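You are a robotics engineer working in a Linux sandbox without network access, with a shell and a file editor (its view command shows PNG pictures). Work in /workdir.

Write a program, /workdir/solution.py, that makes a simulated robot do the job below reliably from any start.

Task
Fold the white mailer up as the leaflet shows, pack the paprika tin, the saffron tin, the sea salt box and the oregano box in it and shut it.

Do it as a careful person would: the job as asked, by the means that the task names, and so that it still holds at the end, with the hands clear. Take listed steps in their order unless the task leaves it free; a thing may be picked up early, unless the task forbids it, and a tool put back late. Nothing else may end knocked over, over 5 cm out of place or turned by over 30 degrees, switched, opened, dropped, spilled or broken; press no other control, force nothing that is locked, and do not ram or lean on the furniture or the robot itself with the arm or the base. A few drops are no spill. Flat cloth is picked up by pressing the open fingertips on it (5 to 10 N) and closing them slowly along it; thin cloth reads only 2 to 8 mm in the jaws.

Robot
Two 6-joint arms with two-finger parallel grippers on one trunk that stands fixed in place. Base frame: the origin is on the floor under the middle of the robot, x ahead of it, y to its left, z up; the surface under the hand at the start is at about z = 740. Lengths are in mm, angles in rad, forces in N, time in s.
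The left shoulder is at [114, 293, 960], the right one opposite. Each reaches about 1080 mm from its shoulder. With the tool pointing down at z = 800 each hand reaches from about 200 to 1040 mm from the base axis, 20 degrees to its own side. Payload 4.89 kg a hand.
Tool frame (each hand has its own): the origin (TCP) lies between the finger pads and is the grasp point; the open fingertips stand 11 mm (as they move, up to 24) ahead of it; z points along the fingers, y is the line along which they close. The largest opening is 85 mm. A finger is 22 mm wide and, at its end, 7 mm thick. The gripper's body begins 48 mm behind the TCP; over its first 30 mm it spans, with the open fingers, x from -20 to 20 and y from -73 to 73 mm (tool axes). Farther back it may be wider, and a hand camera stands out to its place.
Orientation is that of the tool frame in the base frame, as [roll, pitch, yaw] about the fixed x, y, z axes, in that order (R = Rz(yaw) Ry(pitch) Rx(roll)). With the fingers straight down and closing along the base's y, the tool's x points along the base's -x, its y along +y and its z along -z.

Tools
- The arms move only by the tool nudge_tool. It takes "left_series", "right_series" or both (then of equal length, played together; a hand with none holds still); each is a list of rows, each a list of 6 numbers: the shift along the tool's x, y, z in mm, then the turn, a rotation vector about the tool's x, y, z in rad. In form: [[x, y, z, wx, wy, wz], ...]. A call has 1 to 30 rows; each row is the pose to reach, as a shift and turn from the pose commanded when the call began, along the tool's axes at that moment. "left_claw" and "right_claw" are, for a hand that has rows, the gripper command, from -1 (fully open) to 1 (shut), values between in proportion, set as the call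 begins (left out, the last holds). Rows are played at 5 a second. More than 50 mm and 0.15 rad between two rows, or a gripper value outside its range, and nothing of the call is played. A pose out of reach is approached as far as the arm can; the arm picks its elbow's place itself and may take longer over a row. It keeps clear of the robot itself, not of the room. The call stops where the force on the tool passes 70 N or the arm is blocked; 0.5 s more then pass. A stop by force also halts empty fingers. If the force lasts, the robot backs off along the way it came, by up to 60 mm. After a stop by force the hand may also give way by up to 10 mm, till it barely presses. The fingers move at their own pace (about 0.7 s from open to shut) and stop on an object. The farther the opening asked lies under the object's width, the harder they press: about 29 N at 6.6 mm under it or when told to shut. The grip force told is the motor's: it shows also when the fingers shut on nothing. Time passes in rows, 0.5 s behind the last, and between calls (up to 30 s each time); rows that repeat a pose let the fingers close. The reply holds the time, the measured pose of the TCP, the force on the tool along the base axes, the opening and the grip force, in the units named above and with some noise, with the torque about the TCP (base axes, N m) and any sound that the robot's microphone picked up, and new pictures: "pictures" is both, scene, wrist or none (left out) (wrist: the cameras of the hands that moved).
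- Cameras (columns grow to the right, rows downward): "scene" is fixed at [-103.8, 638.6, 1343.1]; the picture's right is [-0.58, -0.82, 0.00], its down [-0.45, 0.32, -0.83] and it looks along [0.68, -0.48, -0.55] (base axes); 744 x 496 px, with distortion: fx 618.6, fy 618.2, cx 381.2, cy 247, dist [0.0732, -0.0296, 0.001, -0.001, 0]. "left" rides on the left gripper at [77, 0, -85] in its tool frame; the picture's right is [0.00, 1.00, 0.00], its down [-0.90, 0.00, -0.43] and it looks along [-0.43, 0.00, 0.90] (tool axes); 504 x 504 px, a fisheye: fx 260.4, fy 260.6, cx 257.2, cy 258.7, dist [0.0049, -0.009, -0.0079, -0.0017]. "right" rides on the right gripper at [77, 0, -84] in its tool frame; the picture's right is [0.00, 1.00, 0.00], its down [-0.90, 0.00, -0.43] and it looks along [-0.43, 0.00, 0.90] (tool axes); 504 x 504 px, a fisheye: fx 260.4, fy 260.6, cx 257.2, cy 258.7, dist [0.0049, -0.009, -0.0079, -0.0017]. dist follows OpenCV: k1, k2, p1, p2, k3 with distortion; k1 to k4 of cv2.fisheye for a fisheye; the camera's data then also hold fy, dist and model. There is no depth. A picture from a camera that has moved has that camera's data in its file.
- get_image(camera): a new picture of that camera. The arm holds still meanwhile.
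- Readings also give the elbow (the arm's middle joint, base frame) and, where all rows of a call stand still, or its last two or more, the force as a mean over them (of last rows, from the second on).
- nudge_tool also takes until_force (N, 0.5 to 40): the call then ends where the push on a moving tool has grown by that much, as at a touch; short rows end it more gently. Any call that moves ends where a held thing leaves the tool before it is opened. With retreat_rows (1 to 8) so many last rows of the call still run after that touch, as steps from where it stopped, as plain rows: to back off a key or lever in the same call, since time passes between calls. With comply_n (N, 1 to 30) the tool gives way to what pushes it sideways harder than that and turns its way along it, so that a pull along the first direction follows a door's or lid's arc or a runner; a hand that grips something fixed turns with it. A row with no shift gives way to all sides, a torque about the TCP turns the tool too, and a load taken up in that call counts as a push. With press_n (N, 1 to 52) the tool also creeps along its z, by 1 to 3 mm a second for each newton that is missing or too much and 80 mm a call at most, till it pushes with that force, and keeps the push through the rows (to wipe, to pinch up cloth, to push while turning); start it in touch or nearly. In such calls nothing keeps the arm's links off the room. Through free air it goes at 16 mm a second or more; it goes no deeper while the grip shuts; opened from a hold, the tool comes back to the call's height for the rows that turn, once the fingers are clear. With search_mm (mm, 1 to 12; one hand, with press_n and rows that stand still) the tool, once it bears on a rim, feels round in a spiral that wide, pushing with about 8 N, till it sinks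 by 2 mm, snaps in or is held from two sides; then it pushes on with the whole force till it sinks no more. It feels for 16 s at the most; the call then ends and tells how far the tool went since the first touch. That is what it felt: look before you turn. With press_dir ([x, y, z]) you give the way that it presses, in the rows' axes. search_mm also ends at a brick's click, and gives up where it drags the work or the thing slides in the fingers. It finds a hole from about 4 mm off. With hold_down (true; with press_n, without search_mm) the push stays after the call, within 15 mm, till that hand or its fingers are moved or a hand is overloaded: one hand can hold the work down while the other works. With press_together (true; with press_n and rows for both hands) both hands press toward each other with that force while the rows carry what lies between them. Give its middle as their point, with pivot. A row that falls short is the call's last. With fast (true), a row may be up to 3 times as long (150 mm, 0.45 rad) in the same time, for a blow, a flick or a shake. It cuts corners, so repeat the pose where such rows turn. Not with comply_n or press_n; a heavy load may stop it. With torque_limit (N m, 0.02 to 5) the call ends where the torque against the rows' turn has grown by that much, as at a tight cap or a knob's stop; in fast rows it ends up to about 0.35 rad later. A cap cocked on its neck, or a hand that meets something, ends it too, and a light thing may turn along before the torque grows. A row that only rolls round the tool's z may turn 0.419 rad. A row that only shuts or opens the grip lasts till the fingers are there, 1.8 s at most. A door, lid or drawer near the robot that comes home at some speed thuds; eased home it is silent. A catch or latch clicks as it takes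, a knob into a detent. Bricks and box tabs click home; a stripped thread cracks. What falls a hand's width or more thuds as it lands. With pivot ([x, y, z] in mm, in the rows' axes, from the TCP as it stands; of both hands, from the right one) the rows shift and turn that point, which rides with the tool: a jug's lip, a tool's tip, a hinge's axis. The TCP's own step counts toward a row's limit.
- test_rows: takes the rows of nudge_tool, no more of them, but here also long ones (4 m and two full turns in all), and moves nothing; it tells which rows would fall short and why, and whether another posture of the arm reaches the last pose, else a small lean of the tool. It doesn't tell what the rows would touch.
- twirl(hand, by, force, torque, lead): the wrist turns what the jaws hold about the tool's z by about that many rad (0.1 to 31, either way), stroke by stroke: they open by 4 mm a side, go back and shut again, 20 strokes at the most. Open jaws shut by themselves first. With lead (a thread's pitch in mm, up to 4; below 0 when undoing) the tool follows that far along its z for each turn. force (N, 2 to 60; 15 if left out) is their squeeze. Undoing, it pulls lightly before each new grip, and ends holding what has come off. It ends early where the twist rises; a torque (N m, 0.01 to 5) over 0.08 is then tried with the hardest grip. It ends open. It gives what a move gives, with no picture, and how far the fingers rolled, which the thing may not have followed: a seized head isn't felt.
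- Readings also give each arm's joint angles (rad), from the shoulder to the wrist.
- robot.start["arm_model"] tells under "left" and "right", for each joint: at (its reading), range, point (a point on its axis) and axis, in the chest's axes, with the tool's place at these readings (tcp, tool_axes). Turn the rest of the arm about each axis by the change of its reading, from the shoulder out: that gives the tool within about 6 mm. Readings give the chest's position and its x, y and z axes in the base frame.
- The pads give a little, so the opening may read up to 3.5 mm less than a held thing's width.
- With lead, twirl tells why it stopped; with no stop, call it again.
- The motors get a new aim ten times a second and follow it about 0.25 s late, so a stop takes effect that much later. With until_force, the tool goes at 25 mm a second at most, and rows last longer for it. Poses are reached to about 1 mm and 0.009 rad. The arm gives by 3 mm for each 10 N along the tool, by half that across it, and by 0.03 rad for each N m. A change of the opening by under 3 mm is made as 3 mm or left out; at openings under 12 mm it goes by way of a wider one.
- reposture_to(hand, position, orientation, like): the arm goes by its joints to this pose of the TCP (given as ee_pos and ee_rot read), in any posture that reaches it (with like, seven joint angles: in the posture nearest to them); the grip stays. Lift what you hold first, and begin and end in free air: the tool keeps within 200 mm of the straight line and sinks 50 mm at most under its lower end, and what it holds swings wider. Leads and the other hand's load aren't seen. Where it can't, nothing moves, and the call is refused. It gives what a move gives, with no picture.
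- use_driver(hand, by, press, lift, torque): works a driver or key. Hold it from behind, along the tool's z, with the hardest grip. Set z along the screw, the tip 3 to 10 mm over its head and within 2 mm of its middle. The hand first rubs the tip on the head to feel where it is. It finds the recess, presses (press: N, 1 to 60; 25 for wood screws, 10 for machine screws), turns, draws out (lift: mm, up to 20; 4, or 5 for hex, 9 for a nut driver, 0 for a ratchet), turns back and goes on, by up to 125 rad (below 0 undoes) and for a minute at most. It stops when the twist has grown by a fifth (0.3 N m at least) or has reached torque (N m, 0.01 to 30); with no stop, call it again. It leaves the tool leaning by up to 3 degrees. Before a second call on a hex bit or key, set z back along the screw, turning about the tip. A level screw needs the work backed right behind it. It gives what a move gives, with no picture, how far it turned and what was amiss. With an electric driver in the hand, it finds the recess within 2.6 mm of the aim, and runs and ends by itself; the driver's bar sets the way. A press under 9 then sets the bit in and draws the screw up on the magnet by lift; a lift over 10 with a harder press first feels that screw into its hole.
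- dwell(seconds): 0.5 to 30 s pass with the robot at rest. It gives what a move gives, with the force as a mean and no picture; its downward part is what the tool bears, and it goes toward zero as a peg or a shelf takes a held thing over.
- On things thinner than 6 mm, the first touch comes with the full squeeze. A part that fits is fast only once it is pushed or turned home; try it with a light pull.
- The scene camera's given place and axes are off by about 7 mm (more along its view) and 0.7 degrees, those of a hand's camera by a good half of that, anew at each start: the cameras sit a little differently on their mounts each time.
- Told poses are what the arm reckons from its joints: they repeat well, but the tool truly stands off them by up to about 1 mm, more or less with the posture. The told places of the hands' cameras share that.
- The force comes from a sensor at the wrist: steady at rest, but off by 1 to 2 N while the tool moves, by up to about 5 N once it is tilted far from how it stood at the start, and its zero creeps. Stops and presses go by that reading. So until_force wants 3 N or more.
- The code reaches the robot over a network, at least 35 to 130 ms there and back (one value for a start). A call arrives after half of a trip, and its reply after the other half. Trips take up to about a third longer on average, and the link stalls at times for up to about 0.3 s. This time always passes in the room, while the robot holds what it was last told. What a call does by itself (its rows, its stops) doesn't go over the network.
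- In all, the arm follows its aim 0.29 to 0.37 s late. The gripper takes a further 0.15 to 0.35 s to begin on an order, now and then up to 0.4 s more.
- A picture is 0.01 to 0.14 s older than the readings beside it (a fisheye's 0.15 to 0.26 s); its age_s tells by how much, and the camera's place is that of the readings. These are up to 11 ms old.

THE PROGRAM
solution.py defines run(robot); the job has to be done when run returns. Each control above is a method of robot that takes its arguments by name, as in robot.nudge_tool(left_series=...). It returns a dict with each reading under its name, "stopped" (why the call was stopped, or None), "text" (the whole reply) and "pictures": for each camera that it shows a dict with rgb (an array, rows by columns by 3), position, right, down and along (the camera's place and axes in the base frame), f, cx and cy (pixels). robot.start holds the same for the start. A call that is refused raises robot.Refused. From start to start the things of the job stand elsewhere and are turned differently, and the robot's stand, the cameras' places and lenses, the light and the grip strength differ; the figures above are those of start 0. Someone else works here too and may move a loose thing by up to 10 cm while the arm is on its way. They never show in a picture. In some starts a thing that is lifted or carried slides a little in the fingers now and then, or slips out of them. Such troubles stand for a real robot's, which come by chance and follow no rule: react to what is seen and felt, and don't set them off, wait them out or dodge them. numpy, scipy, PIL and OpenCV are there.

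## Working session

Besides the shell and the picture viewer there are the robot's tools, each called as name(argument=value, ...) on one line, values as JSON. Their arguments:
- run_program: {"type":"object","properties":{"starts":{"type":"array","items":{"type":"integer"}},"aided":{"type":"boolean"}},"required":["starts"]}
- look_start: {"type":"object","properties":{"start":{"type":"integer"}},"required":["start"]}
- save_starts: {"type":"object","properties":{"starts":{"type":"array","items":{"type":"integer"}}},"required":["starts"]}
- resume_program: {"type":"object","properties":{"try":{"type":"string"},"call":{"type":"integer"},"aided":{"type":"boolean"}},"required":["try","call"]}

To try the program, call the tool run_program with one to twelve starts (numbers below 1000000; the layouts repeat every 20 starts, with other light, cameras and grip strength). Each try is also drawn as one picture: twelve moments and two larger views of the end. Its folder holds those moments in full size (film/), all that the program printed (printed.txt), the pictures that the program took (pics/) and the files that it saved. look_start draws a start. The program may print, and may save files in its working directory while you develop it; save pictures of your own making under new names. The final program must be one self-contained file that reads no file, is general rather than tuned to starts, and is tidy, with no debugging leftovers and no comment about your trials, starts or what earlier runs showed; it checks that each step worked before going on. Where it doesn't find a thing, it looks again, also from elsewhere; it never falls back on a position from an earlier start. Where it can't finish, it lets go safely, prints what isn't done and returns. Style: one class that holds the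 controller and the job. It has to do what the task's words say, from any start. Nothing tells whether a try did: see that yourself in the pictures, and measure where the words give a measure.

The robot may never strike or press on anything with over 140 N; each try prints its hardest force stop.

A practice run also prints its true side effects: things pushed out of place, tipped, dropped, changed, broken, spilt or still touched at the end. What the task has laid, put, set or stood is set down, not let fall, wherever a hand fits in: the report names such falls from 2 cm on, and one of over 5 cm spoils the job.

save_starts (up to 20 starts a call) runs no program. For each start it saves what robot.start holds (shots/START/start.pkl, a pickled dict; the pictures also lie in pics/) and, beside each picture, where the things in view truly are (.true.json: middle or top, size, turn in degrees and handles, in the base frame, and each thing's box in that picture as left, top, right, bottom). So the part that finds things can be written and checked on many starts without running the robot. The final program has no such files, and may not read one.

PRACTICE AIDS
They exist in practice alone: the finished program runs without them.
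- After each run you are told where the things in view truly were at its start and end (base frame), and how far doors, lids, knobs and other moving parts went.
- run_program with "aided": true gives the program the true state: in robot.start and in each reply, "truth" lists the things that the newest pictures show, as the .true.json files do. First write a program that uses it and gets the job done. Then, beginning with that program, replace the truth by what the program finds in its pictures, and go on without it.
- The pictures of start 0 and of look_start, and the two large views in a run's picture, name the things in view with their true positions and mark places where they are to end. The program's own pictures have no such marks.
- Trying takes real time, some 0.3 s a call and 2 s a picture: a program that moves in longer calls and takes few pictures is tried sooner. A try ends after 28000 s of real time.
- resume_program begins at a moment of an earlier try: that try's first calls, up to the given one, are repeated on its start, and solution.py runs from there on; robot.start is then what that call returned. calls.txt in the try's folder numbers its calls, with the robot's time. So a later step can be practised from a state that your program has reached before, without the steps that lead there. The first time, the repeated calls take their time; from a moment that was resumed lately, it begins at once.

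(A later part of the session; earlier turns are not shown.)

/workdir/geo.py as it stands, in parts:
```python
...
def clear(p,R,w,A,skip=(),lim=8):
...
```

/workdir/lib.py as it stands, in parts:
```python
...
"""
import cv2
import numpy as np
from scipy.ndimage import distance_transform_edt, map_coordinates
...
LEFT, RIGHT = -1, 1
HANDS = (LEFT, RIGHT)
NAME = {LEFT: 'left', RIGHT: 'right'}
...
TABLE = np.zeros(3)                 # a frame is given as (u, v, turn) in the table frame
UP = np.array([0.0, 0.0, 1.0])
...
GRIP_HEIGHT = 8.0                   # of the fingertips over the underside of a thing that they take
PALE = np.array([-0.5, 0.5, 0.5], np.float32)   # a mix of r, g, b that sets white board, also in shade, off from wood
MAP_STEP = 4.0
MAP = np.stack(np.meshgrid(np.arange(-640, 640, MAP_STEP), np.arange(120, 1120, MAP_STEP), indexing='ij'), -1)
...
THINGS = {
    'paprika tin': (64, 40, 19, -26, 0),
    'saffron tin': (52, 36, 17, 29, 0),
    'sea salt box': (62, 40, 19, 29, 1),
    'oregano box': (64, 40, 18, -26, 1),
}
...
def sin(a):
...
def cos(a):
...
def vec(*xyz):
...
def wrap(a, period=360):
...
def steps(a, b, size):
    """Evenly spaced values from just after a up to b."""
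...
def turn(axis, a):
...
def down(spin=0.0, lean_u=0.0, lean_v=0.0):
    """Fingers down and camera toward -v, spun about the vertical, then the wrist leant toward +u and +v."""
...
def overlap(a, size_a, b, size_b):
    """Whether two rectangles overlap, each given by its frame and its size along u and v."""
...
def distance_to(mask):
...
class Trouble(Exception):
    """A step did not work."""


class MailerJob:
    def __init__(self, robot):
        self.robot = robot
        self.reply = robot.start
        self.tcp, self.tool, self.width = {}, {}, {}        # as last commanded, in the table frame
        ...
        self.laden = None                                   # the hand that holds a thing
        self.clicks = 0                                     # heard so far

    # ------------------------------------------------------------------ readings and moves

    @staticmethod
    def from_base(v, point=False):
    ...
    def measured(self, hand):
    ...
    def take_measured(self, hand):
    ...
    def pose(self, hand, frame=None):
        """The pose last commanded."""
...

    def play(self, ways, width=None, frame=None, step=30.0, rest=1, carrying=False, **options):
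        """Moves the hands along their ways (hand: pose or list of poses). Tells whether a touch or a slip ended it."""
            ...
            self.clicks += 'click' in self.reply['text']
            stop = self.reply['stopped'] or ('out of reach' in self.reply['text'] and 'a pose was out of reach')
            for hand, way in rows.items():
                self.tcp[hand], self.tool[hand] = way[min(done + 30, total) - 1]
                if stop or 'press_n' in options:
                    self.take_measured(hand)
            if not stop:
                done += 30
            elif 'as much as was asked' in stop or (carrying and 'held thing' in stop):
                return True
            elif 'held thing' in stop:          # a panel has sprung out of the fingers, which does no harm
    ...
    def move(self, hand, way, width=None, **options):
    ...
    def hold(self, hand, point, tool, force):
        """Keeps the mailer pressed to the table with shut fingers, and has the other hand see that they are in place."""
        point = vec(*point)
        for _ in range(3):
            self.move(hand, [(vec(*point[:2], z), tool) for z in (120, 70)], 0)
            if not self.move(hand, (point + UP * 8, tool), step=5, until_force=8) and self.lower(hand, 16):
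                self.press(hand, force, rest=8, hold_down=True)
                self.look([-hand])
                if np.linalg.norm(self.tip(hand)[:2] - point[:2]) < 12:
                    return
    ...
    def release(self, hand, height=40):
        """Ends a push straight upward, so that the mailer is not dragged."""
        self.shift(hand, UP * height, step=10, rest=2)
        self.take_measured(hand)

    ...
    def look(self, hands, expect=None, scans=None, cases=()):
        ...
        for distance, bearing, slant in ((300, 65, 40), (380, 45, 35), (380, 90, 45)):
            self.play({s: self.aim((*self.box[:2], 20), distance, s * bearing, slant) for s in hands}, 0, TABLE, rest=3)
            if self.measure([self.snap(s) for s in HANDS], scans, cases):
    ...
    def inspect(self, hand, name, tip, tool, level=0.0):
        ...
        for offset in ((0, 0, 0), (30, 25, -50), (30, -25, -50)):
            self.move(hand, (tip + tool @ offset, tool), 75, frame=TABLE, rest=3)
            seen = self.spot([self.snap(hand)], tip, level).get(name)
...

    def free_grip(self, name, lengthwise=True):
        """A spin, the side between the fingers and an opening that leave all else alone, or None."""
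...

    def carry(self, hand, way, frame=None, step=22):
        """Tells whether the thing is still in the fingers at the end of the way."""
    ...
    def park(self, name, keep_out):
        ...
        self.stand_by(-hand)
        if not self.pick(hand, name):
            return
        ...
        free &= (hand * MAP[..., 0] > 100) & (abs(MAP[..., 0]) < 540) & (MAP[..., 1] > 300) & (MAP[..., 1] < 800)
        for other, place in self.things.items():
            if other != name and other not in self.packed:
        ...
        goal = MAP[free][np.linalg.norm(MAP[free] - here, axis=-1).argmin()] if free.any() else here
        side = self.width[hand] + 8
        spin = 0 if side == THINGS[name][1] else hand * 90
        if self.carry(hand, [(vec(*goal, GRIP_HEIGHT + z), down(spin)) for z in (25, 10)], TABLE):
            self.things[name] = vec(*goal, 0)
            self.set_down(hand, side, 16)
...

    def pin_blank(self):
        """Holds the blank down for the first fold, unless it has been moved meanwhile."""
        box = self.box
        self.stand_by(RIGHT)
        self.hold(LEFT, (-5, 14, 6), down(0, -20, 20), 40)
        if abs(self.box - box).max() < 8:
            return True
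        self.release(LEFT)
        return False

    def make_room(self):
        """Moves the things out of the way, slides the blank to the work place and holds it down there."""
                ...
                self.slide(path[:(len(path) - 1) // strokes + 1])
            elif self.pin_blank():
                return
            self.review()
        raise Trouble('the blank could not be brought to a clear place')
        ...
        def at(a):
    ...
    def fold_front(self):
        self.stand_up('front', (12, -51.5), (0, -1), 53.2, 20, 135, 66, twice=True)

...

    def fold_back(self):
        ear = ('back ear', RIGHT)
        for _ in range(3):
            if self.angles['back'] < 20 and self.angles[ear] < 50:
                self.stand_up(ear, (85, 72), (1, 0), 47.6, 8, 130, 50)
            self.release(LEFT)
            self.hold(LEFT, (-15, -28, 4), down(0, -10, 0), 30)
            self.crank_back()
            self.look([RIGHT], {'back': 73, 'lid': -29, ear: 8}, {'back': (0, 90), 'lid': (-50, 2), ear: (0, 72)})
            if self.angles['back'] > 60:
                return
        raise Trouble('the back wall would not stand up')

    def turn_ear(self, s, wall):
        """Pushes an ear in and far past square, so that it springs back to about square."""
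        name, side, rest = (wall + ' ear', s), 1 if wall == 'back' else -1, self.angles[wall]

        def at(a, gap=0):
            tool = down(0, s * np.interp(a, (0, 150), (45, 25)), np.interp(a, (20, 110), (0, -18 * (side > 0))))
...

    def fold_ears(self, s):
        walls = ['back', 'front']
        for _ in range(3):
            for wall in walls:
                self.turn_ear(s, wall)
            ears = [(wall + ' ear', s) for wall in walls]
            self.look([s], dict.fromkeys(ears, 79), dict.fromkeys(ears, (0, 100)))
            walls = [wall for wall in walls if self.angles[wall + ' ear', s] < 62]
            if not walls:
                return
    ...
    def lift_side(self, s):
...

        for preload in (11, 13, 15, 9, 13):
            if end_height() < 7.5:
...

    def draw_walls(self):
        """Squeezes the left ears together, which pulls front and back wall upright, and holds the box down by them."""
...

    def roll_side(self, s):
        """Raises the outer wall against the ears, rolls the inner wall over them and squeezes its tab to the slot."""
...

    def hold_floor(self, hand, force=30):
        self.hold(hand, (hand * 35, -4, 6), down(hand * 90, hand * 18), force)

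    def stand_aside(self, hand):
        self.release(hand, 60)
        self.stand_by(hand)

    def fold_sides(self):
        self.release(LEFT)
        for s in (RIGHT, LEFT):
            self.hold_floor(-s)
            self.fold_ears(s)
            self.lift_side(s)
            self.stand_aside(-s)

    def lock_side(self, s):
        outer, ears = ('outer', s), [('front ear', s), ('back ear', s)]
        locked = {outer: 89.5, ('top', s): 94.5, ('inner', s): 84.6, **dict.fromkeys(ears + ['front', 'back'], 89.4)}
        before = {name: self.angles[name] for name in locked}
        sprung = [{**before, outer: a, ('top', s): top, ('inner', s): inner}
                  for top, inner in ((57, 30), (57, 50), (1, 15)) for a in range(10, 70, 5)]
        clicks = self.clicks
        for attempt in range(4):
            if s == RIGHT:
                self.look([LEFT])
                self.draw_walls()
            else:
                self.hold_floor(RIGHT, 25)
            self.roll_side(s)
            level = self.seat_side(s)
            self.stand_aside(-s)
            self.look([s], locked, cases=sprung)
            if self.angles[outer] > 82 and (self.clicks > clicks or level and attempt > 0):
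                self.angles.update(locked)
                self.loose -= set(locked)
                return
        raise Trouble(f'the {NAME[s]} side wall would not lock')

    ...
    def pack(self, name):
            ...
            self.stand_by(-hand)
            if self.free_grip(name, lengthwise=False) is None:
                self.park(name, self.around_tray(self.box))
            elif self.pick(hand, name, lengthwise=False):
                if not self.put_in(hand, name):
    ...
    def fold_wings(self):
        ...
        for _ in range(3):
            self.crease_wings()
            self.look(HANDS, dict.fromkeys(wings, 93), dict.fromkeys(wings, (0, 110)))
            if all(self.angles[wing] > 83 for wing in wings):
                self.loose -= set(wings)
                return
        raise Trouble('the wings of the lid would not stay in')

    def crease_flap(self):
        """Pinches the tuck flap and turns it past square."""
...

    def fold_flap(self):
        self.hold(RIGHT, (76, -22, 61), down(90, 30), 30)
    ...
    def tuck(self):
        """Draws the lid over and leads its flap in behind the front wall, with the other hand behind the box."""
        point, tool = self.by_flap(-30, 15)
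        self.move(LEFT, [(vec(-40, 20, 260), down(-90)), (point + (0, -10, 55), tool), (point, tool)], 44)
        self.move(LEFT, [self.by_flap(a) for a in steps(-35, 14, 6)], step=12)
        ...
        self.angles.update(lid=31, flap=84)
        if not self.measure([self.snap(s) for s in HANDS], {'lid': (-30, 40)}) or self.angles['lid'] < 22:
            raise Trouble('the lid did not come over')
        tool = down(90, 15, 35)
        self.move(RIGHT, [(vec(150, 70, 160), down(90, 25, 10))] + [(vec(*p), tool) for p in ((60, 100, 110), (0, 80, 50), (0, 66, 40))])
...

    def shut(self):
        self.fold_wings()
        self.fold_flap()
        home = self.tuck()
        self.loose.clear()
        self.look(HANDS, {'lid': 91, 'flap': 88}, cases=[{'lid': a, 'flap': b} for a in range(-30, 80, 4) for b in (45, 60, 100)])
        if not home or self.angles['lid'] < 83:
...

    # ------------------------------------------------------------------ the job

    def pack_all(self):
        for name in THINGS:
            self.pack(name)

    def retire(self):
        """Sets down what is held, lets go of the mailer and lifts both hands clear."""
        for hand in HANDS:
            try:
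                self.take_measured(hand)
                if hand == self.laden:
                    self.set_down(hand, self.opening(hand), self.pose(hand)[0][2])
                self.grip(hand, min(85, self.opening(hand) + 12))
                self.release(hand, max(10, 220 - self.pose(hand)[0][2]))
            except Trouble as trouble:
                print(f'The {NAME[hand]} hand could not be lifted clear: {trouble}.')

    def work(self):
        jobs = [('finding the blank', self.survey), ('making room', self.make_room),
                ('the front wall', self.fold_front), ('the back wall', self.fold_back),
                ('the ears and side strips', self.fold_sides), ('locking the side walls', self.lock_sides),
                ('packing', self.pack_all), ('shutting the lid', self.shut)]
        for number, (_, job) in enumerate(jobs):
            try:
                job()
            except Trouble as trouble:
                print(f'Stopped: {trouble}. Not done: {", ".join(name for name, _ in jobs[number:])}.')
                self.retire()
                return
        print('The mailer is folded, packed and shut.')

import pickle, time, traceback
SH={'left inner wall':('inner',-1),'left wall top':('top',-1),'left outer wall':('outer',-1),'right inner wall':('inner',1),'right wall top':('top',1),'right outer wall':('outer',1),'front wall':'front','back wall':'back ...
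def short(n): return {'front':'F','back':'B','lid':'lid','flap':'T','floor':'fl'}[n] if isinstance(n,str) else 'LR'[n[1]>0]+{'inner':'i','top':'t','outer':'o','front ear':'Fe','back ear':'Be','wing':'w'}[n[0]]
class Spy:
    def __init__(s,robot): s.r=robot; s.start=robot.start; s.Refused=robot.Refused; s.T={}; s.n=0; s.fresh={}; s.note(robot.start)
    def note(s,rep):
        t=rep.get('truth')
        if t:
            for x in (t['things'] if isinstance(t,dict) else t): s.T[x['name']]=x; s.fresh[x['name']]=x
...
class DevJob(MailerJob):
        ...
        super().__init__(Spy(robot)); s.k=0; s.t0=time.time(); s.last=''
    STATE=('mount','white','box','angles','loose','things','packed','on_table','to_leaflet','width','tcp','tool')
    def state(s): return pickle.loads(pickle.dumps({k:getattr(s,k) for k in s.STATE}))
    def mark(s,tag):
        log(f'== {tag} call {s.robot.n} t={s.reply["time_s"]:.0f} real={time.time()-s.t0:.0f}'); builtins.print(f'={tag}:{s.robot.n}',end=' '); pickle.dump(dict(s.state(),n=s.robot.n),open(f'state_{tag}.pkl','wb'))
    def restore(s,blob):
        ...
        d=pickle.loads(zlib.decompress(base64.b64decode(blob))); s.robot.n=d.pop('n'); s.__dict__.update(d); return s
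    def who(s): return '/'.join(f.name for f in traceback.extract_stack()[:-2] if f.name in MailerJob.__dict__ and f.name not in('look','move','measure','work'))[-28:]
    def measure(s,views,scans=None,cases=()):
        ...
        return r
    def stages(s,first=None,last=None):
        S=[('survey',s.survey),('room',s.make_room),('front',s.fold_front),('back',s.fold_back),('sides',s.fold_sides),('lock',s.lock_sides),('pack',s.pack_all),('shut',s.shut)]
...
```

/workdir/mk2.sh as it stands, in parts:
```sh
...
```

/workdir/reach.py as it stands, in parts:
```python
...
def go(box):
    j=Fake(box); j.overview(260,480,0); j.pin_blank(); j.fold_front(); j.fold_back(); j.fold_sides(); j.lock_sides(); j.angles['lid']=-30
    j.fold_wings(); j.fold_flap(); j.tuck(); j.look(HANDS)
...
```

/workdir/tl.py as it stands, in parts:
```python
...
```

run_program(starts=[8], aided=true)

```text
start 8: the program ran to its end; ended at 7 s after 93 calls; force stops 0; side effects: none; picture: runs/068_start8/film.png
truly, at the start (base frame, mm): white mailer middle [484.0, -50.0, 741.0], turned -131.0 degrees; paprika tin middle [327.0, 63.0, 749.0], turned 48.0 degrees; white mailer inside top [487.0, -53.0, 743.0], turned -131.0 degrees; saffron tin middle [309.0, -327.0, 748.0], turned -10.0 degrees; sea salt box middle [321.0, -240.0, 749.0], turned 108.0 degrees; oregano box middle [398.0, 167.0, 749.0], turned 46.0 degrees; white mailer right lid wing middle [537.0, -225.0, 741.0], turned to 0.0 degrees (shut 90.0, open 0.0); white mailer right back ear middle [471.0, -181.0, 741.0], turned to 0.0 degrees (shut 90.0, open 0.0); white mailer tuck flap middle [655.0, -200.0, 741.0], turned to -0.0 degrees (shut 90.0, open 0.0); white mailer lid middle [600.0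, -152.0, 741.0], turned to -0.0 degrees (shut 90.0, open 0.0); white mailer right inner wall middle [369.0, -181.0, 741.0], turned to -0.0 degrees (shut 90.0, open 0.0); white mailer right wall top middle [388.0, -159.0, 741.0], turned to -0.0 degrees (shut 90.0, open 0.0); white mailer right outer wall middle [408.0, -137.0, 741.0], turned to -0.0 degrees (shut 90.0, open 0.0); white mailer left front ear middle [497.0, 81.0, 741.0], turned to -0.0 degrees (shut 90.0, open 0.0); white mailer back wall middle [543.0, -102.0, 741.0], turned to -0.0 degrees (shut 90.0, open 0.0); white mailer left inner wall middle [599.0, 80.0, 741.0], turned to -0.0 degrees (shut 90.0, open 0.0)
truly, at the end (base frame, mm): white mailer middle [484.0, -50.0, 741.0], turned -131.0 degrees; paprika tin middle [327.0, 63.0, 749.0], turned 48.0 degrees; white mailer inside top [487.0, -53.0, 743.0], turned -131.0 degrees; saffron tin middle [309.0, -327.0, 748.0], turned -10.0 degrees; sea salt box middle [321.0, -240.0, 749.0], turned 108.0 degrees; oregano box middle [398.0, 167.0, 749.0], turned 46.0 degrees; white mailer right lid wing middle [537.0, -225.0, 741.0], turned to 0.0 degrees (shut 90.0, open 0.0); white mailer right back ear middle [471.0, -181.0, 741.0], turned to 0.0 degrees (shut 90.0, open 0.0); white mailer right inner wall middle [369.0, -181.0, 741.0], turned to -0.0 degrees (shut 90.0, open 0.0); white mailer right wall top middle [388.0, -159.0, 741.0], turned to -0.0 degrees (shut 90.0, open 0.0); white mailer right outer wall middle [408.0, -137.0, 741.0], turned to -0.0 degrees (shut 90.0, open 0.0); white mailer lid middle [600.0, -152.0, 741.0], turned to -0.0 degrees (shut 90.0, open 0.0); white mailer tuck flap middle [655.0, -200.0, 741.0], turned to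 -0.0 degrees (shut 90.0, open 0.0); white mailer back wall middle [543.0, -102.0, 741.0], turned to -0.0 degrees (shut 90.0, open 0.0); white mailer left front ear middle [497.0, 81.0, 741.0], turned to -0.0 degrees (shut 90.0, open 0.0); white mailer left inner wall middle [599.0, 80.0, 741.0], turned to -0.0 degrees (shut 90.0, open 0.0)
truly, parts that move: white mailer right lid wing turns from 90 (shut) to 0 (open) degrees: 0 at the start, 0 to 0 on the way, 0 at the end; white mailer right back ear turns from 90 (shut) to 0 (open) degrees: 0 at the start, 0 to 0 on the way, 0 at the end; white mailer tuck flap turns from 90 (shut) to 0 (open) degrees: -0 at the start, -0 to -0 on the way, -0 at the end; white mailer lid turns from 90 (shut) to 0 (open) degrees: -0 at the start, -0 to -0 on the way, -0 at the end; white mailer right inner wall turns from 90 (shut) to 0 (open) degrees: -0 at the start, -0 to -0 on the way, -0 at the end; white mailer right wall top turns from 90 (shut) to 0 (open) degrees: -0 at the start, -0 to -0 on the way, -0 at the end; white mailer right outer wall turns from 90 (shut) to 0 (open) degrees: -0 at the start, -0 to -0 on the way, -0 at the end; white mailer left front ear turns from 90 (shut) to 0 (open) degrees: -0 at the start, -0 to -0 on the way, -0 at the end
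z 8 [-120, -100, -80, -60, -40, -20, 0, 20, 40, 60, 80, 100, 120]
dict_keys(['stopped', 'text', 'right hand would fall short', 'truth', 'pictures']) right hand would fall short: row 2, 3, 4, 5, 6, 7, 8, 9, 10, 11, 12, 13, 14 (row 2: the arm would meet the robot's body; short by 85.0 mm and 0.0 rad; another posture of the arm reaches the last pose)
z 190 [-120, -100, -80, -60, -40, -20, 0, 20, 40, 60, 80, 100, 120]
```

```bash
cd /workdir && cut -c1-230 runs/068_start8/log.txt | sed 's/right hand would fall short: //; s/the arm would meet/M/; s/2, 3, 4, 5, 6, 7, 8, 9, 10, 11, 12, 13, 14/ALL/; s/another posture of the arm reaches the last pose/ap/' | grep short
```

```text
280 240 8 row ALL (row 2: M the robot's body; short by 85.0 mm and 0.0 rad; ap)
dict_keys(['stopped', 'text', 'right hand would fall short', 'truth', 'pictures']) row ALL (row 2: M the robot's body; short by 85.0 mm and 0.0 r
340 240 8 row ALL (row 2: M the robot's body; short by 168.0 mm and 0.0 rad; ap)
400 240 8 row 1, ALL (row 1: M the robot's body; short by 17.0 mm and 0.122 rad; no clear posture reaches the last pose from here; it does with t
460 240 8 row 1, ALL (row 1: M the robot's body; short by 12.0 mm and 0.087 rad; no clear posture reaches the last pose from here; it does with t
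520 240 8 row ALL (row 2: M the robot's body; short by 102.0 mm and 0.0 rad; ap)
600 240 8 row ALL (row 2: M the robot's body; short by 57.0 mm and 0.0 rad; ap)
280 270 8 row ALL (row 2: M the robot's body; short by 59.0 mm and 0.0 rad; no clear posture reaches the last pose from here; it does with the to
340 270 8 row ALL (row 2: M the robot's body; short by 88.0 mm and 0.0 rad; ap)
400 270 8 row ALL (row 2: M the robot's body; short by 98.0 mm and 0.0 rad; ap)
460 270 8 row ALL (row 2: M the robot's body; short by 97.0 mm and 0.0 rad; ap)
520 270 8 row ALL (row 2: M the robot's body; short by 81.0 mm and 0.0 rad; ap)
600 270 8 row 14 (row 14: joint 6 at its end (1 is at the shoulder); short by 2.0 mm and 0.244 rad; ap)
340 300 8 row ALL (row 2: M the robot's body; short by 58.0 mm and 0.0 rad; no clear posture reaches the last pose from here; it does with the to
400 300 8 row ALL (row 2: M the robot's body; short by 72.0 mm and 0.0 rad; ap)
460 300 8 row ALL (row 2: M the robot's body; short by 70.0 mm and 0.0 rad; ap)
520 300 8 row ALL (row 2: M the robot's body; short by 47.0 mm and 0.0 rad; no clear posture reaches the last pose from here; it does with the to
600 300 8 row 14 (row 14: joint 6 at its end (1 is at the shoulder); short by 2.0 mm and 0.122 rad; ap)
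400 330 8 row ALL (row 2: M the robot's body; short by 18.0 mm and 0.0 rad; no clear posture reaches the last pose from here; it does with the to
460 330 8 row ALL (row 2: M the robot's body; short by 9.0 mm and 0.0 rad; no clear posture reaches the last pose from here; it does with the too
400 240 190 row 1, ALL (row 1: M the robot's body; short by 17.0 mm and 0.122 rad; ap)
460 240 190 row 1, ALL (row 1: M the robot's body; short by 12.0 mm and 0.087 rad; ap)
520 240 190 row 14 (row 14: joint 6 at its end (1 is at the shoulder); short by 1.0 mm and 0.244 rad; ap)
600 240 190 row 14 (row 14: joint 6 at its end (1 is at the shoulder); short by 2.0 mm and 0.349 rad; ap)
520 270 190 row 14 (row 14: joint 6 at its end (1 is at the shoulder); short by 1.0 mm and 0.087 rad; ap)
600 270 190 row 14 (row 14: joint 6 at its end (1 is at the shoulder); short by 2.0 mm and 0.244 rad; ap)
600 300 190 row 14 (row 14: joint 6 at its end (1 is at the shoulder); short by 2.0 mm and 0.122 rad; ap)
```

```bash
cd /workdir && ./mk2.sh <<'EOF'
import re
def run(robot):
    j=DevJob(robot); h=RIGHT
    j.overview(300,480,0)
    def ok(u,v,tool):
        p0,r0=j.tcp[h],j.tool[h]
        poses=[(vec(u,v,z)-tool[:,2]*22,tool) for z in (190,62,8)]
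        rows=[np.r_[r0.T@(p-p0),Rotation.from_matrix(r0.T@r).as_rotvec()].tolist() for p,r in poses]
        return 'short' not in robot.test_rows(right_series=rows)['text']
    for r,b in ((180,0),(200,0),(220,0),(240,0),(260,0),(275,0),(240,30),(240,-30)):
        u,v=420-r*sin(b),60+r*cos(b); out=[]
        for off in (-60,-45,-25,0,25,45,60):
            spin=b+off
            out.append(next((l for l in range(0,41,4) if ok(u,v,down(spin)@turn((0,1,0),l*np.sign((down()@turn((0,1,0),10))[1,2]*-1)))),None))
        print(r,b,out)
    print((down()@turn((0,1,0),10))[:,2])
EOF
```

```text
(no output)
```

run_program(starts=[8], aided=true)

```text
start 8: the program ran to its end; ended at 14 s after 239 calls; force stops 0; side effects: none; picture: runs/069_start8/film.png
truly, at the start (base frame, mm): white mailer middle [484.0, -50.0, 741.0], turned -131.0 degrees; paprika tin middle [327.0, 63.0, 749.0], turned 48.0 degrees; white mailer inside top [487.0, -53.0, 743.0], turned -131.0 degrees; saffron tin middle [309.0, -327.0, 748.0], turned -10.0 degrees; sea salt box middle [321.0, -240.0, 749.0], turned 108.0 degrees; oregano box middle [398.0, 167.0, 749.0], turned 46.0 degrees; white mailer right lid wing middle [537.0, -225.0, 741.0], turned to 0.0 degrees (shut 90.0, open 0.0); white mailer right back ear middle [471.0, -181.0, 741.0], turned to 0.0 degrees (shut 90.0, open 0.0); white mailer tuck flap middle [655.0, -200.0, 741.0], turned to -0.0 degrees (shut 90.0, open 0.0); white mailer lid middle [600.0, -152.0, 741.0], turned to -0.0 degrees (shut 90.0, open 0.0); white mailer right inner wall middle [369.0, -181.0, 741.0], turned to -0.0 degrees (shut 90.0, open 0.0); white mailer right wall top middle [388.0, -159.0, 741.0], turned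 to -0.0 degrees (shut 90.0, open 0.0); white mailer right outer wall middle [408.0, -137.0, 741.0], turned to -0.0 degrees (shut 90.0, open 0.0); white mailer left front ear middle [497.0, 81.0, 741.0], turned to -0.0 degrees (shut 90.0, open 0.0); white mailer back wall middle [543.0, -102.0, 741.0], turned to -0.0 degrees (shut 90.0, open 0.0); white mailer left inner wall middle [599.0, 80.0, 741.0], turned to -0.0 degrees (shut 90.0, open 0.0)
truly, at the end (base frame, mm): white mailer middle [484.0, -50.0, 741.0], turned -131.0 degrees; paprika tin middle [327.0, 63.0, 749.0], turned 48.0 degrees; white mailer inside top [487.0, -53.0, 743.0], turned -131.0 degrees; saffron tin middle [309.0, -327.0, 748.0], turned -10.0 degrees; sea salt box middle [321.0, -240.0, 749.0], turned 108.0 degrees; oregano box middle [398.0, 167.0, 749.0], turned 46.0 degrees; white mailer right lid wing middle [537.0, -225.0, 741.0], turned to 0.0 degrees (shut 90.0, open 0.0); white mailer right back ear middle [471.0, -181.0, 741.0], turned to 0.0 degrees (shut 90.0, open 0.0); white mailer right inner wall middle [369.0, -181.0, 741.0], turned to -0.0 degrees (shut 90.0, open 0.0); white mailer right wall top middle [388.0, -159.0, 741.0], turned to -0.0 degrees (shut 90.0, open 0.0); white mailer right outer wall middle [408.0, -137.0, 741.0], turned to -0.0 degrees (shut 90.0, open 0.0); white mailer lid middle [600.0, -152.0, 741.0], turned to -0.0 degrees (shut 90.0, open 0.0); white mailer tuck flap middle [655.0, -200.0, 741.0], turned to -0.0 degrees (shut 90.0, open 0.0); white mailer back wall middle [543.0, -102.0, 741.0], turned to -0.0 degrees (shut 90.0, open 0.0); white mailer left front ear middle [497.0, 81.0, 741.0], turned to -0.0 degrees (shut 90.0, open 0.0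); white mailer left inner wall middle [599.0, 80.0, 741.0], turned to -0.0 degrees (shut 90.0, open 0.0)
truly, parts that move: white mailer right lid wing turns from 90 (shut) to 0 (open) degrees: 0 at the start, 0 to 0 on the way, 0 at the end; white mailer right back ear turns from 90 (shut) to 0 (open) degrees: 0 at the start, 0 to 0 on the way, 0 at the end; white mailer tuck flap turns from 90 (shut) to 0 (open) degrees: -0 at the start, -0 to -0 on the way, -0 at the end; white mailer lid turns from 90 (shut) to 0 (open) degrees: -0 at the start, -0 to -0 on the way, -0 at the end; white mailer right inner wall turns from 90 (shut) to 0 (open) degrees: -0 at the start, -0 to -0 on the way, -0 at the end; white mailer right wall top turns from 90 (shut) to 0 (open) degrees: -0 at the start, -0 to -0 on the way, -0 at the end; white mailer right outer wall turns from 90 (shut) to 0 (open) degrees: -0 at the start, -0 to -0 on the way, -0 at the end; white mailer left front ear turns from 90 (shut) to 0 (open) degrees: -0 at the start, -0 to -0 on the way, -0 at the end
180 0 [36, 28, 24, 20, 24, 28, 32]
200 0 [24, 20, 20, 16, 20, 24, 28]
220 0 [20, 16, 12, 12, 16, 16, 20]
240 0 [12, 12, 8, 8, 8, 12, 16]
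260 0 [8, 4, 4, 4, 4, 4, 8]
275 0 [0, 0, 0, 0, 0, 0, 0]
240 30 [12, 12, 8, 8, 8, 12, 16]
240 -30 [12, 12, 8, 8, 8, 12, 16]
[ 0.         -0.17364818 -0.98480775]
```

```bash
cd /workdir && cp -r src src_066 && python3 - <<'EOF'
exec(open('v/ed.py').read())
# ---- head
sub(A,'''    """A step did not work."""
''','''    """A step did not work."""


def require(condition, complaint):
    if not condition:
        raise Trouble(complaint)
''')
# ---- moves
sub(B,"""        self.clicks = 0                                     # heard so far
""","""        self.holding = {}                                   # hand: where it holds the mailer down
        self.clicks = 0                                     # heard so far
        self.retrying = False
        self.shoulder = {hand: self.from_base(robot.start['arm_model'][NAME[hand]]['point'][0])[:2] for hand in HANDS}
""")
sub(B,"carrying=False, **options):","carrying=False, roughly=False, **options):")
between(B,"            stop = self.reply['stopped'] or","            if not stop:","""            stop = self.reply['stopped']
            for hand, way in rows.items():
                self.tcp[hand], self.tool[hand] = way[min(done + 30, total) - 1]
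                short = 'out of reach' in self.reply['text'] and np.linalg.norm(self.measured(hand)[0] - self.tcp[hand]) > 1.5
                if stop or short or 'press_n' in options:
                    self.take_measured(hand)
                if short and not roughly:
                    stop = stop or 'a pose was out of reach'
""")
sub(B,"""        point = vec(*point)
        for _ in range(3):
""","""        if hand in self.holding:
            if self.holding[hand] == point:
                return
            self.release(hand)
        for _ in range(3):
""")
sub(B,"(point + UP * 8, tool), step=5","(vec(*point) + UP * 8, tool), step=5")
sub(B,"""                self.press(hand, force, rest=8, hold_down=True)
""","""                self.press(hand, force, rest=8, hold_down=True)
                self.holding[hand] = point
""")
sub(B,"""        self.shift(hand, UP * height, step=10, rest=2)
""","""        self.holding.pop(hand, None)
        self.shift(hand, UP * height, step=10, rest=2)
""")
# ---- see
sub(C,"for s in hands}, 0, TABLE, rest=3)","for s in hands}, 0, TABLE, rest=3, roughly=True)")
# ---- things
sub(E,"75, frame=TABLE, rest=3)","75, frame=TABLE, rest=3, roughly=True)")
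between(E,"    def free_grip(","    def carry(",'''    def free_grip(self, name, anyhow):
        """Tool axes, the side between the fingers and an opening that leave all else alone, or None.

        Only a plain grip across the thing suits packing. Anyhow allows one along it, and a lean for places close to the shoulder.
        """
        place = self.things[name]
        length, width = THINGS[name][:2]
        others = [(other, THINGS[k][1::-1]) for k, other in self.things.items() if k != name and k not in self.packed]
        grips = [(wrap(place[2] + a), length if a % 180 else width, lean)
                 for a in range(0, 360, 90 if anyhow else 180) for lean in (range(-24, 25, 8) if anyhow else [0])]
        for spin, side, lean in sorted(grips, key=lambda grip: abs(grip[0]) + 100 * (grip[1] == length) + 20 * abs(grip[2])):
            tool = down(spin) @ turn((0, 1, 0), lean)
            wrist = place[:2] - WRIST * tool[:2, 2]
            if abs(spin) > 115 or np.linalg.norm(wrist - self.shoulder[self.hand_for(name)]) < NEAREST:
                continue
            for opening in (side + 18, side + 9):
                if (all(self.hand_fits(vec(*place[:2], z), tool, opening) for z in (GRIP_HEIGHT, 62, 120))
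                        and not any(overlap((*place[:2], spin), (opening + 32, 27 + abs(lean) / 2), *other) for other in others)):
                    return tool, side, opening
        return None

    def pick(self, hand, name, anyhow=False):
        """Looks at a thing from just above it, takes it and lifts it clear of the others. Tells whether it holds it."""
        for _ in range(4):
            place, grip = self.things[name], self.free_grip(name, anyhow)
            if grip is None or hand != self.hand_for(name):
                return False
            tool, side, opening = grip
            here, attitude = self.pose(hand, TABLE)
            if np.linalg.norm(here[:2] - place[:2]) > 40:
                way = [(vec(*here[:2], max(here[2], 190)), attitude), (vec(*place[:2], 190), tool)]
                self.move(hand, way, frame=TABLE, rest=0)
            seen = self.inspect(hand, name, vec(*place[:2], 62), tool)
            if seen is None:
                self.move(hand, (vec(*place[:2], 230), tool), frame=TABLE)
                self.find(name)
                return False
            self.things[name] = seen
            if np.linalg.norm(seen[:2] - place[:2]) < 10 and abs(wrap(seen[2] - place[2], 180)) < 12:
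                break
        else:
            return False
        tool = turn(UP, wrap(seen[2] - place[2], 180)) @ tool
        self.move(hand, (vec(*seen[:2], 45), tool), opening, frame=TABLE, rest=3)
        if not self.move(hand, (vec(*seen[:2], GRIP_HEIGHT), tool), frame=TABLE, step=5, until_force=10):
            self.grip(hand, side - 8, rest=5)
            self.laden = hand
            if abs(self.opening(hand) - side + 1.5) < 4 and self.carry(hand, [(vec(*seen[:2], GRIP_HEIGHT + 25), tool)], TABLE, 8):
                return True
        self.let_go(hand, opening)
        return False

''')
between(E,"        if not self.pick(hand, name):","        for other, place in self.things.items():",'''        if not self.pick(hand, name, anyhow=True):
            return
        tool, side = self.pose(hand, TABLE)[1], self.width[hand] + 8
        free = (distance_to(keep_out) > 48) & (self.on_table > 60) & (self.to_leaflet > 90)
        free &= (hand * MAP[..., 0] > 100) & (abs(MAP[..., 0]) < 540) & (MAP[..., 1] > 280) & (MAP[..., 1] < 800)
        free &= np.linalg.norm(MAP - self.shoulder[hand], axis=-1) > NEAREST + 20 + WRIST * np.linalg.norm(tool[:2, 2])
''')
between(E,"        side = self.width[hand] + 8\n        spin","            self.things[name] = vec(*goal, 0)",'''        spin = np.degrees(np.arctan2(-tool[1, 1], -tool[0, 1]))
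        square = turn(UP, (0 if side == THINGS[name][1] else hand * 90) - spin) @ tool
        way = [(vec(*goal, GRIP_HEIGHT + z), attitude) for z, attitude in ((25, tool), (25, square), (10, square))]
        if self.carry(hand, way, TABLE):
''')
sub(A,"PALE = np","WRIST, NEAREST = 260.0, 286.0       # the wrist's distance from the fingertips, and its least from the shoulder's axis\nPALE = np")
between(E,"    def pin_blank(","    def make_room(",'''    def pin_blank(self):
        self.hold(LEFT, (-5, 14, 6), down(0, -20, 20), 40)

''')
sub(E,"""            elif self.pin_blank():
                return
""","""            else:
                self.stand_by(RIGHT)
                self.pin_blank()
                if abs(self.box - path[0]).max() < 8:       # else it has been moved meanwhile
                    return
                self.release(LEFT)
""")
# ---- fold
sub(F,"""        self.stand_up('front',""","""        self.pin_blank()
        self.stand_up('front',""")
between(F,"    def fold_back(","    def turn_ear(",'''    def fold_back(self):
        ear = ('back ear', RIGHT)
        if self.angles['back'] < 20 and self.angles[ear] < 50:
            self.pin_blank()
            self.stand_up(ear, (85, 72), (1, 0), 47.6, 8, 130, 50)
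        self.hold(LEFT, (-15, -28, 4), down(0, -10, 0), 30)
        self.crank_back()
        self.look([RIGHT], {'back': 73, 'lid': -29, ear: 8}, ['back', 'lid', ear])
        require(self.angles['back'] > 60, 'the back wall does not stand')

    def hold_floor(self, hand, force=30):
        self.hold(hand, (hand * 35, -4, 6), down(hand * 90, hand * 18), force)

    def stand_aside(self, hand):
        self.release(hand, 60)
        self.stand_by(hand)

''')
between(F,"    def fold_ears(","    @staticmethod",'''    def fold_ears(self, s):
        ears = [('back ear', s), ('front ear', s)]
        self.hold_floor(-s)
        self.turn_ear(s, 'back')
        self.turn_ear(s, 'front')
        self.look([s], dict.fromkeys(ears, 79), ears)
        require(all(self.angles[ear] > 62 for ear in ears), 'an ear does not stay in')

''')
between(F,"        for preload in (11, 13","    def draw_walls(",'''        self.hold_floor(-s)
        for preload in (11, 13, 15, 9, 13):
            if end_height() < 7.5:
                self.prise(s, (s * 144.6, 0), (s, 0), 57.7, preload, 45)
                self.shift(s, (s * 10, 0, 60))
                self.look([s], {inner: 10, top: 3}, {inner: (0, 28)})
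            if end_height() >= 7.5 and self.angles[outer] <= 30:
                self.move(s, [self.jaws(s, u, z, 50, 44) for u, z in ((230, 130), (222, 40), (212, 6.5))], 44)
                self.move(s, self.jaws(s, 186, 6.5, 50, 44), step=5)
                self.move(s, [at(a) for a in steps(0, 100, 6)], rest=8)
                self.move(s, [at(a) for a in steps(100, 55, 10)] + [self.jaws(s, 215, z, 50, 44) for z in (90, 150)])
                self.look([s], {outer: 43, top: 1, inner: 15}, {outer: (0, 60)})
            if self.angles[outer] > 30:
                self.loose.discard(inner)
                self.stand_aside(-s)
                return
        raise Trouble('the side strip would not lift')

''')
between(F,"        for _ in range(3):\n            self.move(LEFT, [(vec(-110","    def roll_side(",'''        self.look([LEFT])
        self.move(LEFT, [(vec(-110, 0, 140), tool), (vec(-90, 0, 90), tool), (vec(-90, 0, 63), tool)], 60, rest=2)
        require(self.lower(LEFT, 16, step=1), 'the left ears were not felt')
        for width in (50, 40, 30):
            self.press(LEFT, 7, rest=3)
            self.move(LEFT, (vec(-90, 0, self.pose(LEFT)[0][2] - 3.5), tool), width, rest=3)
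        self.press(LEFT, 16, hold_down=True)
        self.shift(LEFT, UP * 4.5, 37, rest=4)
        self.holding[LEFT] = 'ears'
        self.look([RIGHT], {'front': 89, 'back': 89}, {'front': (66, 94), 'back': (66, 94), ('outer', LEFT): (8, 50)})
        require(all(85.5 < self.angles[wall] < 94 for wall in ('front', 'back')), 'front and back wall are not upright')

''')
between(F,"    def hold_floor(self, hand, force=30):\n        self.hold(hand, (hand * 35, -4, 6), down(hand * 90, hand * 18), force)\n\n    def stand_aside(self, hand):\n        self.release(hand, 60)\n        self.stand_by(hand)\n\n    def fold_sides",None,'''    def lock_side(self, s):
        outer, ears = ('outer', s), [('front ear', s), ('back ear', s)]
        locked = {outer: 89.5, ('top', s): 94.5, ('inner', s): 84.6, **dict.fromkeys(ears + ['front', 'back'], 89.4)}
        before = {name: self.angles[name] for name in locked}
        sprung = [{**before, outer: a, ('top', s): top, ('inner', s): inner}
                  for top, inner in ((57, 30), (57, 50), (1, 15)) for a in range(10, 70, 5)]
        clicks = self.clicks
        if s == RIGHT:
            self.draw_walls()
        else:
            self.hold_floor(RIGHT, 25)
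        self.roll_side(s)
        level = self.seat_side(s)
        self.stand_aside(-s)
        self.look([s], locked, cases=sprung)
        require(self.angles[outer] > 82 and (self.clicks > clicks or level and self.retrying), 'the tab did not click home')
        self.angles.update(locked)
        self.loose -= set(locked)

''')
sub(F,"['back', 'lid', ear])","{'back': (0, 90), 'lid': (-50, 2), ear: (0, 72)})")
sub(F,"dict.fromkeys(ears, 79), ears)","dict.fromkeys(ears, 79), dict.fromkeys(ears, (0, 100)))")
sub(G,"self.free_grip(name, lengthwise=False)","self.free_grip(name, anyhow=False)")
sub(G,"self.pick(hand, name, lengthwise=False)","self.pick(hand, name)")
between(G,"        for _ in range(3):\n            self.crease_wings()","    def crease_flap(",'''        self.crease_wings()
        self.look(HANDS, dict.fromkeys(wings, 93), dict.fromkeys(wings, (0, 110)))
        require(all(self.angles[wing] > 83 for wing in wings), 'a wing does not stay in')
        self.loose -= set(wings)

''')
between(G,"    def fold_flap(","    @staticmethod",'''    def hold_wall(self):
        self.hold(RIGHT, (76, -22, 61), down(90, 30), 30)

    def fold_flap(self):
        self.hold_wall()
        self.crease_flap()
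        self.look([LEFT], {'flap': 55}, {'flap': (0, 80)})
        require(self.angles['flap'] > 42, 'the flap does not stay folded')

''')
EOF
grep -n "scans\|self.look(" src/*.py | grep -v z_dev
```

```text
src/b_move.py:145:                self.look([-hand])
src/b_move.py:149:            self.look(HANDS)
src/c_see.py:180:    def measure(self, views, scans=None, cases=()):
src/c_see.py:183:        Cases are shapes that it may have instead of the expected one; scans (crease: range) name creases that may be anywhere.
src/c_see.py:193:            if scans:
src/c_see.py:194:                self.fit(views, [name for name in free if name not in scans], (6, 3))
src/c_see.py:195:                for name, (low, high) in scans.items():
src/c_see.py:206:    def look(self, hands, expect=None, scans=None, cases=()):
src/c_see.py:209:        self.loose.update(scans or {})
src/c_see.py:212:            if self.measure([self.snap(s) for s in HANDS], scans, cases):
src/c_see.py:221:            self.look([hand])
src/e_things.py:211:            self.look(HANDS)
src/f_fold.py:58:            self.look([RIGHT], {name: 0.58 * angle}, {name: (0, 92)})
src/f_fold.py:93:        self.look([RIGHT], {'back': 73, 'lid': -29, ear: 8}, {'back': (0, 90), 'lid': (-50, 2), ear: (0, 72)})
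src/f_fold.py:125:        self.look([s], dict.fromkeys(ears, 79), dict.fromkeys(ears, (0, 100)))
src/f_fold.py:148:                self.look([s], {inner: 10, top: 3}, {inner: (0, 28)})
src/f_fold.py:154:                self.look([s], {outer: 43, top: 1, inner: 15}, {outer: (0, 60)})
src/f_fold.py:164:        self.look([LEFT])
src/f_fold.py:173:        self.look([RIGHT], {'front': 89, 'back': 89}, {'front': (66, 94), 'back': (66, 94), ('outer', LEFT): (8, 50)})
src/f_fold.py:224:        self.look([s], locked, cases=sprung)
src/g_shut.py:82:        self.look(HANDS)
src/g_shut.py:84:        self.look(HANDS, dict.fromkeys(wings, 93), dict.fromkeys(wings, (0, 110)))
src/g_shut.py:110:        self.look([LEFT], {'flap': 55}, {'flap': (0, 80)})
src/g_shut.py:168:        self.look(HANDS, {'lid': 91, 'flap': 88}, cases=[{'lid': a, 'flap': b} for a in range(-30, 80, 4) for b in (45, 60, 100)])
```

```bash
cd /workdir && python3 - <<'EOF'
exec(open('v/ed.py').read())
sub(G,'''        point, tool = self.by_flap(-30, 15)
''','''        self.hold_wall()
        point, tool = self.by_flap(-30, 15)
''')
sub(G,"""        if not self.measure([self.snap(s) for s in HANDS], {'lid': (-30, 40)}) or self.angles['lid'] < 22:
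            raise Trouble('the lid did not come over')
""","""        seen = self.measure([self.snap(s) for s in HANDS], {'lid': (-30, 40)})
        require(seen and self.angles['lid'] > 22, 'the lid did not come over')
""")
between(G,"    def shut(self):",None,'''    def shut(self):
        home = self.angles['lid'] > 83 or self.tuck()
        self.loose.clear()
        self.look(HANDS, {'lid': 91, 'flap': 88}, cases=[{'lid': a, 'flap': b} for a in range(-30, 80, 4) for b in (45, 60, 100)])
        require(home and self.angles['lid'] > 83, 'the flap did not go in')
''')
open(H,'w').write('''
    # ------------------------------------------------------------------ the job

    def retire(self):
        """Sets down what is held, lets go of the mailer and lifts both hands clear."""
        for hand in sorted(HANDS, key=lambda hand: hand in self.holding):
            try:
                self.take_measured(hand)
                if hand == self.laden:
                    self.set_down(hand, self.opening(hand), self.pose(hand)[0][2])
                if hand in self.holding:
                    self.release(hand)
                tip, tool = self.pose(hand)
                if tip[2] < 200:
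                    self.grip(hand, min(85, self.opening(hand) + 12))
                    back = tip - tool[:, 2] * 50
                    self.move(hand, [(back, tool), (vec(*back[:2], max(back[2], 220)), tool)], step=15, roughly=True)
            except Trouble as trouble:
                print(f'The {NAME[hand]} hand could not be lifted clear: {trouble}.')

    def plan(self):
        """The steps in their order: name, action, and the creases that it may leave at any angle if it breaks off."""
        plan = [('finding the blank', self.survey, None), ('making room', self.make_room, []),
                ('the front wall', self.fold_front, ['front']),
                ('the back wall', self.fold_back, ['back', 'lid', ('back ear', RIGHT)])]
        for s in (RIGHT, LEFT):
            plan += [(f'the {NAME[s]} ears', partial(self.fold_ears, s), [('back ear', s), ('front ear', s)]),
                     (f'the {NAME[s]} side strip', partial(self.lift_side, s), [('outer', s), ('inner', s)])]
        for s, walls in ((RIGHT, ['front', 'back']), (LEFT, [])):
            plan += [(f'the {NAME[s]} side wall', partial(self.lock_side, s), walls + [('outer', s), ('top', s), ('inner', s)])]
        plan += [(f'packing the {name}', partial(self.pack, name), []) for name in THINGS]
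        return plan + [("the lid's wings", self.fold_wings, [('wing', s) for s in HANDS]),
                       ('the tuck flap', self.fold_flap, ['lid', 'flap']), ('shutting the lid', self.shut, ['lid', 'flap'])]

    def attempt(self, name, action, creases):
        """Does one step; after trouble it lets go, sees how the mailer stands and tries again. Tells whether it is done."""
        for number in range(4):
            self.retrying = number > 0
            try:
                if self.retrying and creases is not None:
                    self.look(HANDS, scans={crease: (-50 if crease == 'lid' else 0, 100) for crease in creases})
                action()
                return True
            except (Trouble, ValueError) as trouble:
                print(f'Trouble with {name}: {trouble}.')
                self.retire()
        return False

    def work(self):
        plan = self.plan()
        for number, step in enumerate(plan):
            if not self.attempt(*step):
                print(f'Not done: {", ".join(step[0] for step in plan[number:])}.')
                return
        print('The mailer is folded, packed and shut.')
''')
sub(A,"import cv2\n","from functools import partial\n\nimport cv2\n")
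between(Z,"    def stages(s",None,'''    def retire(s):
        print('  at',s.robot.n,[l[:200] for l in s.reply['text'].split('\\n') if 'reach' in l],traceback.format_exc()[-400:] if 'ValueError' in traceback.format_exc() else '')
        for c in ('scene','left','right'): s.robot.get_image(camera=c)
        log({short(k):round(v) for k,v in s.robot.angles().items()}); super().retire()
    def stages(s,first=None,last=None):
        S=s.plan(); N='survey room front back earsR stripR earsL stripL lockR lockL p1 p2 p3 p4 wings flap shut'.split()
        try:
            for n,f in list(zip(N,S))[N.index(first or N[0]):N.index(last or N[-1])+1]:
                if not s.attempt(*f): print('FAILED',n); return
                s.mark(n)
        except Exception as e:
            print('CRASHED',s.robot.n,traceback.format_exc()[-700:])
''')
sub(Z,"builtins.print(f'={tag}:{s.robot.n}',end=' '); ","tag=='shut' and builtins.print('DONE'); ")
sub(Z,"'width','tcp','tool')","'width','tcp','tool','holding')")
sub(Z,"if f.name in MailerJob.__dict__ and f.name not in('look','move','measure','work')","if f.name in MailerJob.__dict__ and f.name not in('look','move','measure','work','attempt','play')")
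sub('reach.py',"j.fold_sides(); j.lock_sides();","[(j.fold_ears(s),j.lift_side(s)) for s in (1,-1)]; j.retrying=True; j.tip=lambda h:vec(0,0,55); j.lock_side(1); j.lock_side(-1);")
EOF
./mk2.sh <<'EOF'
def run(robot): DevJob(robot).stages()
EOF
python3 reach.py "[(0,v,0) for v in (500,)]"; python3 -m pyflakes lib.py 2>&1 | head
```

```text
(0, 500, 0) {}
python3.13: No module named pyflakes
```

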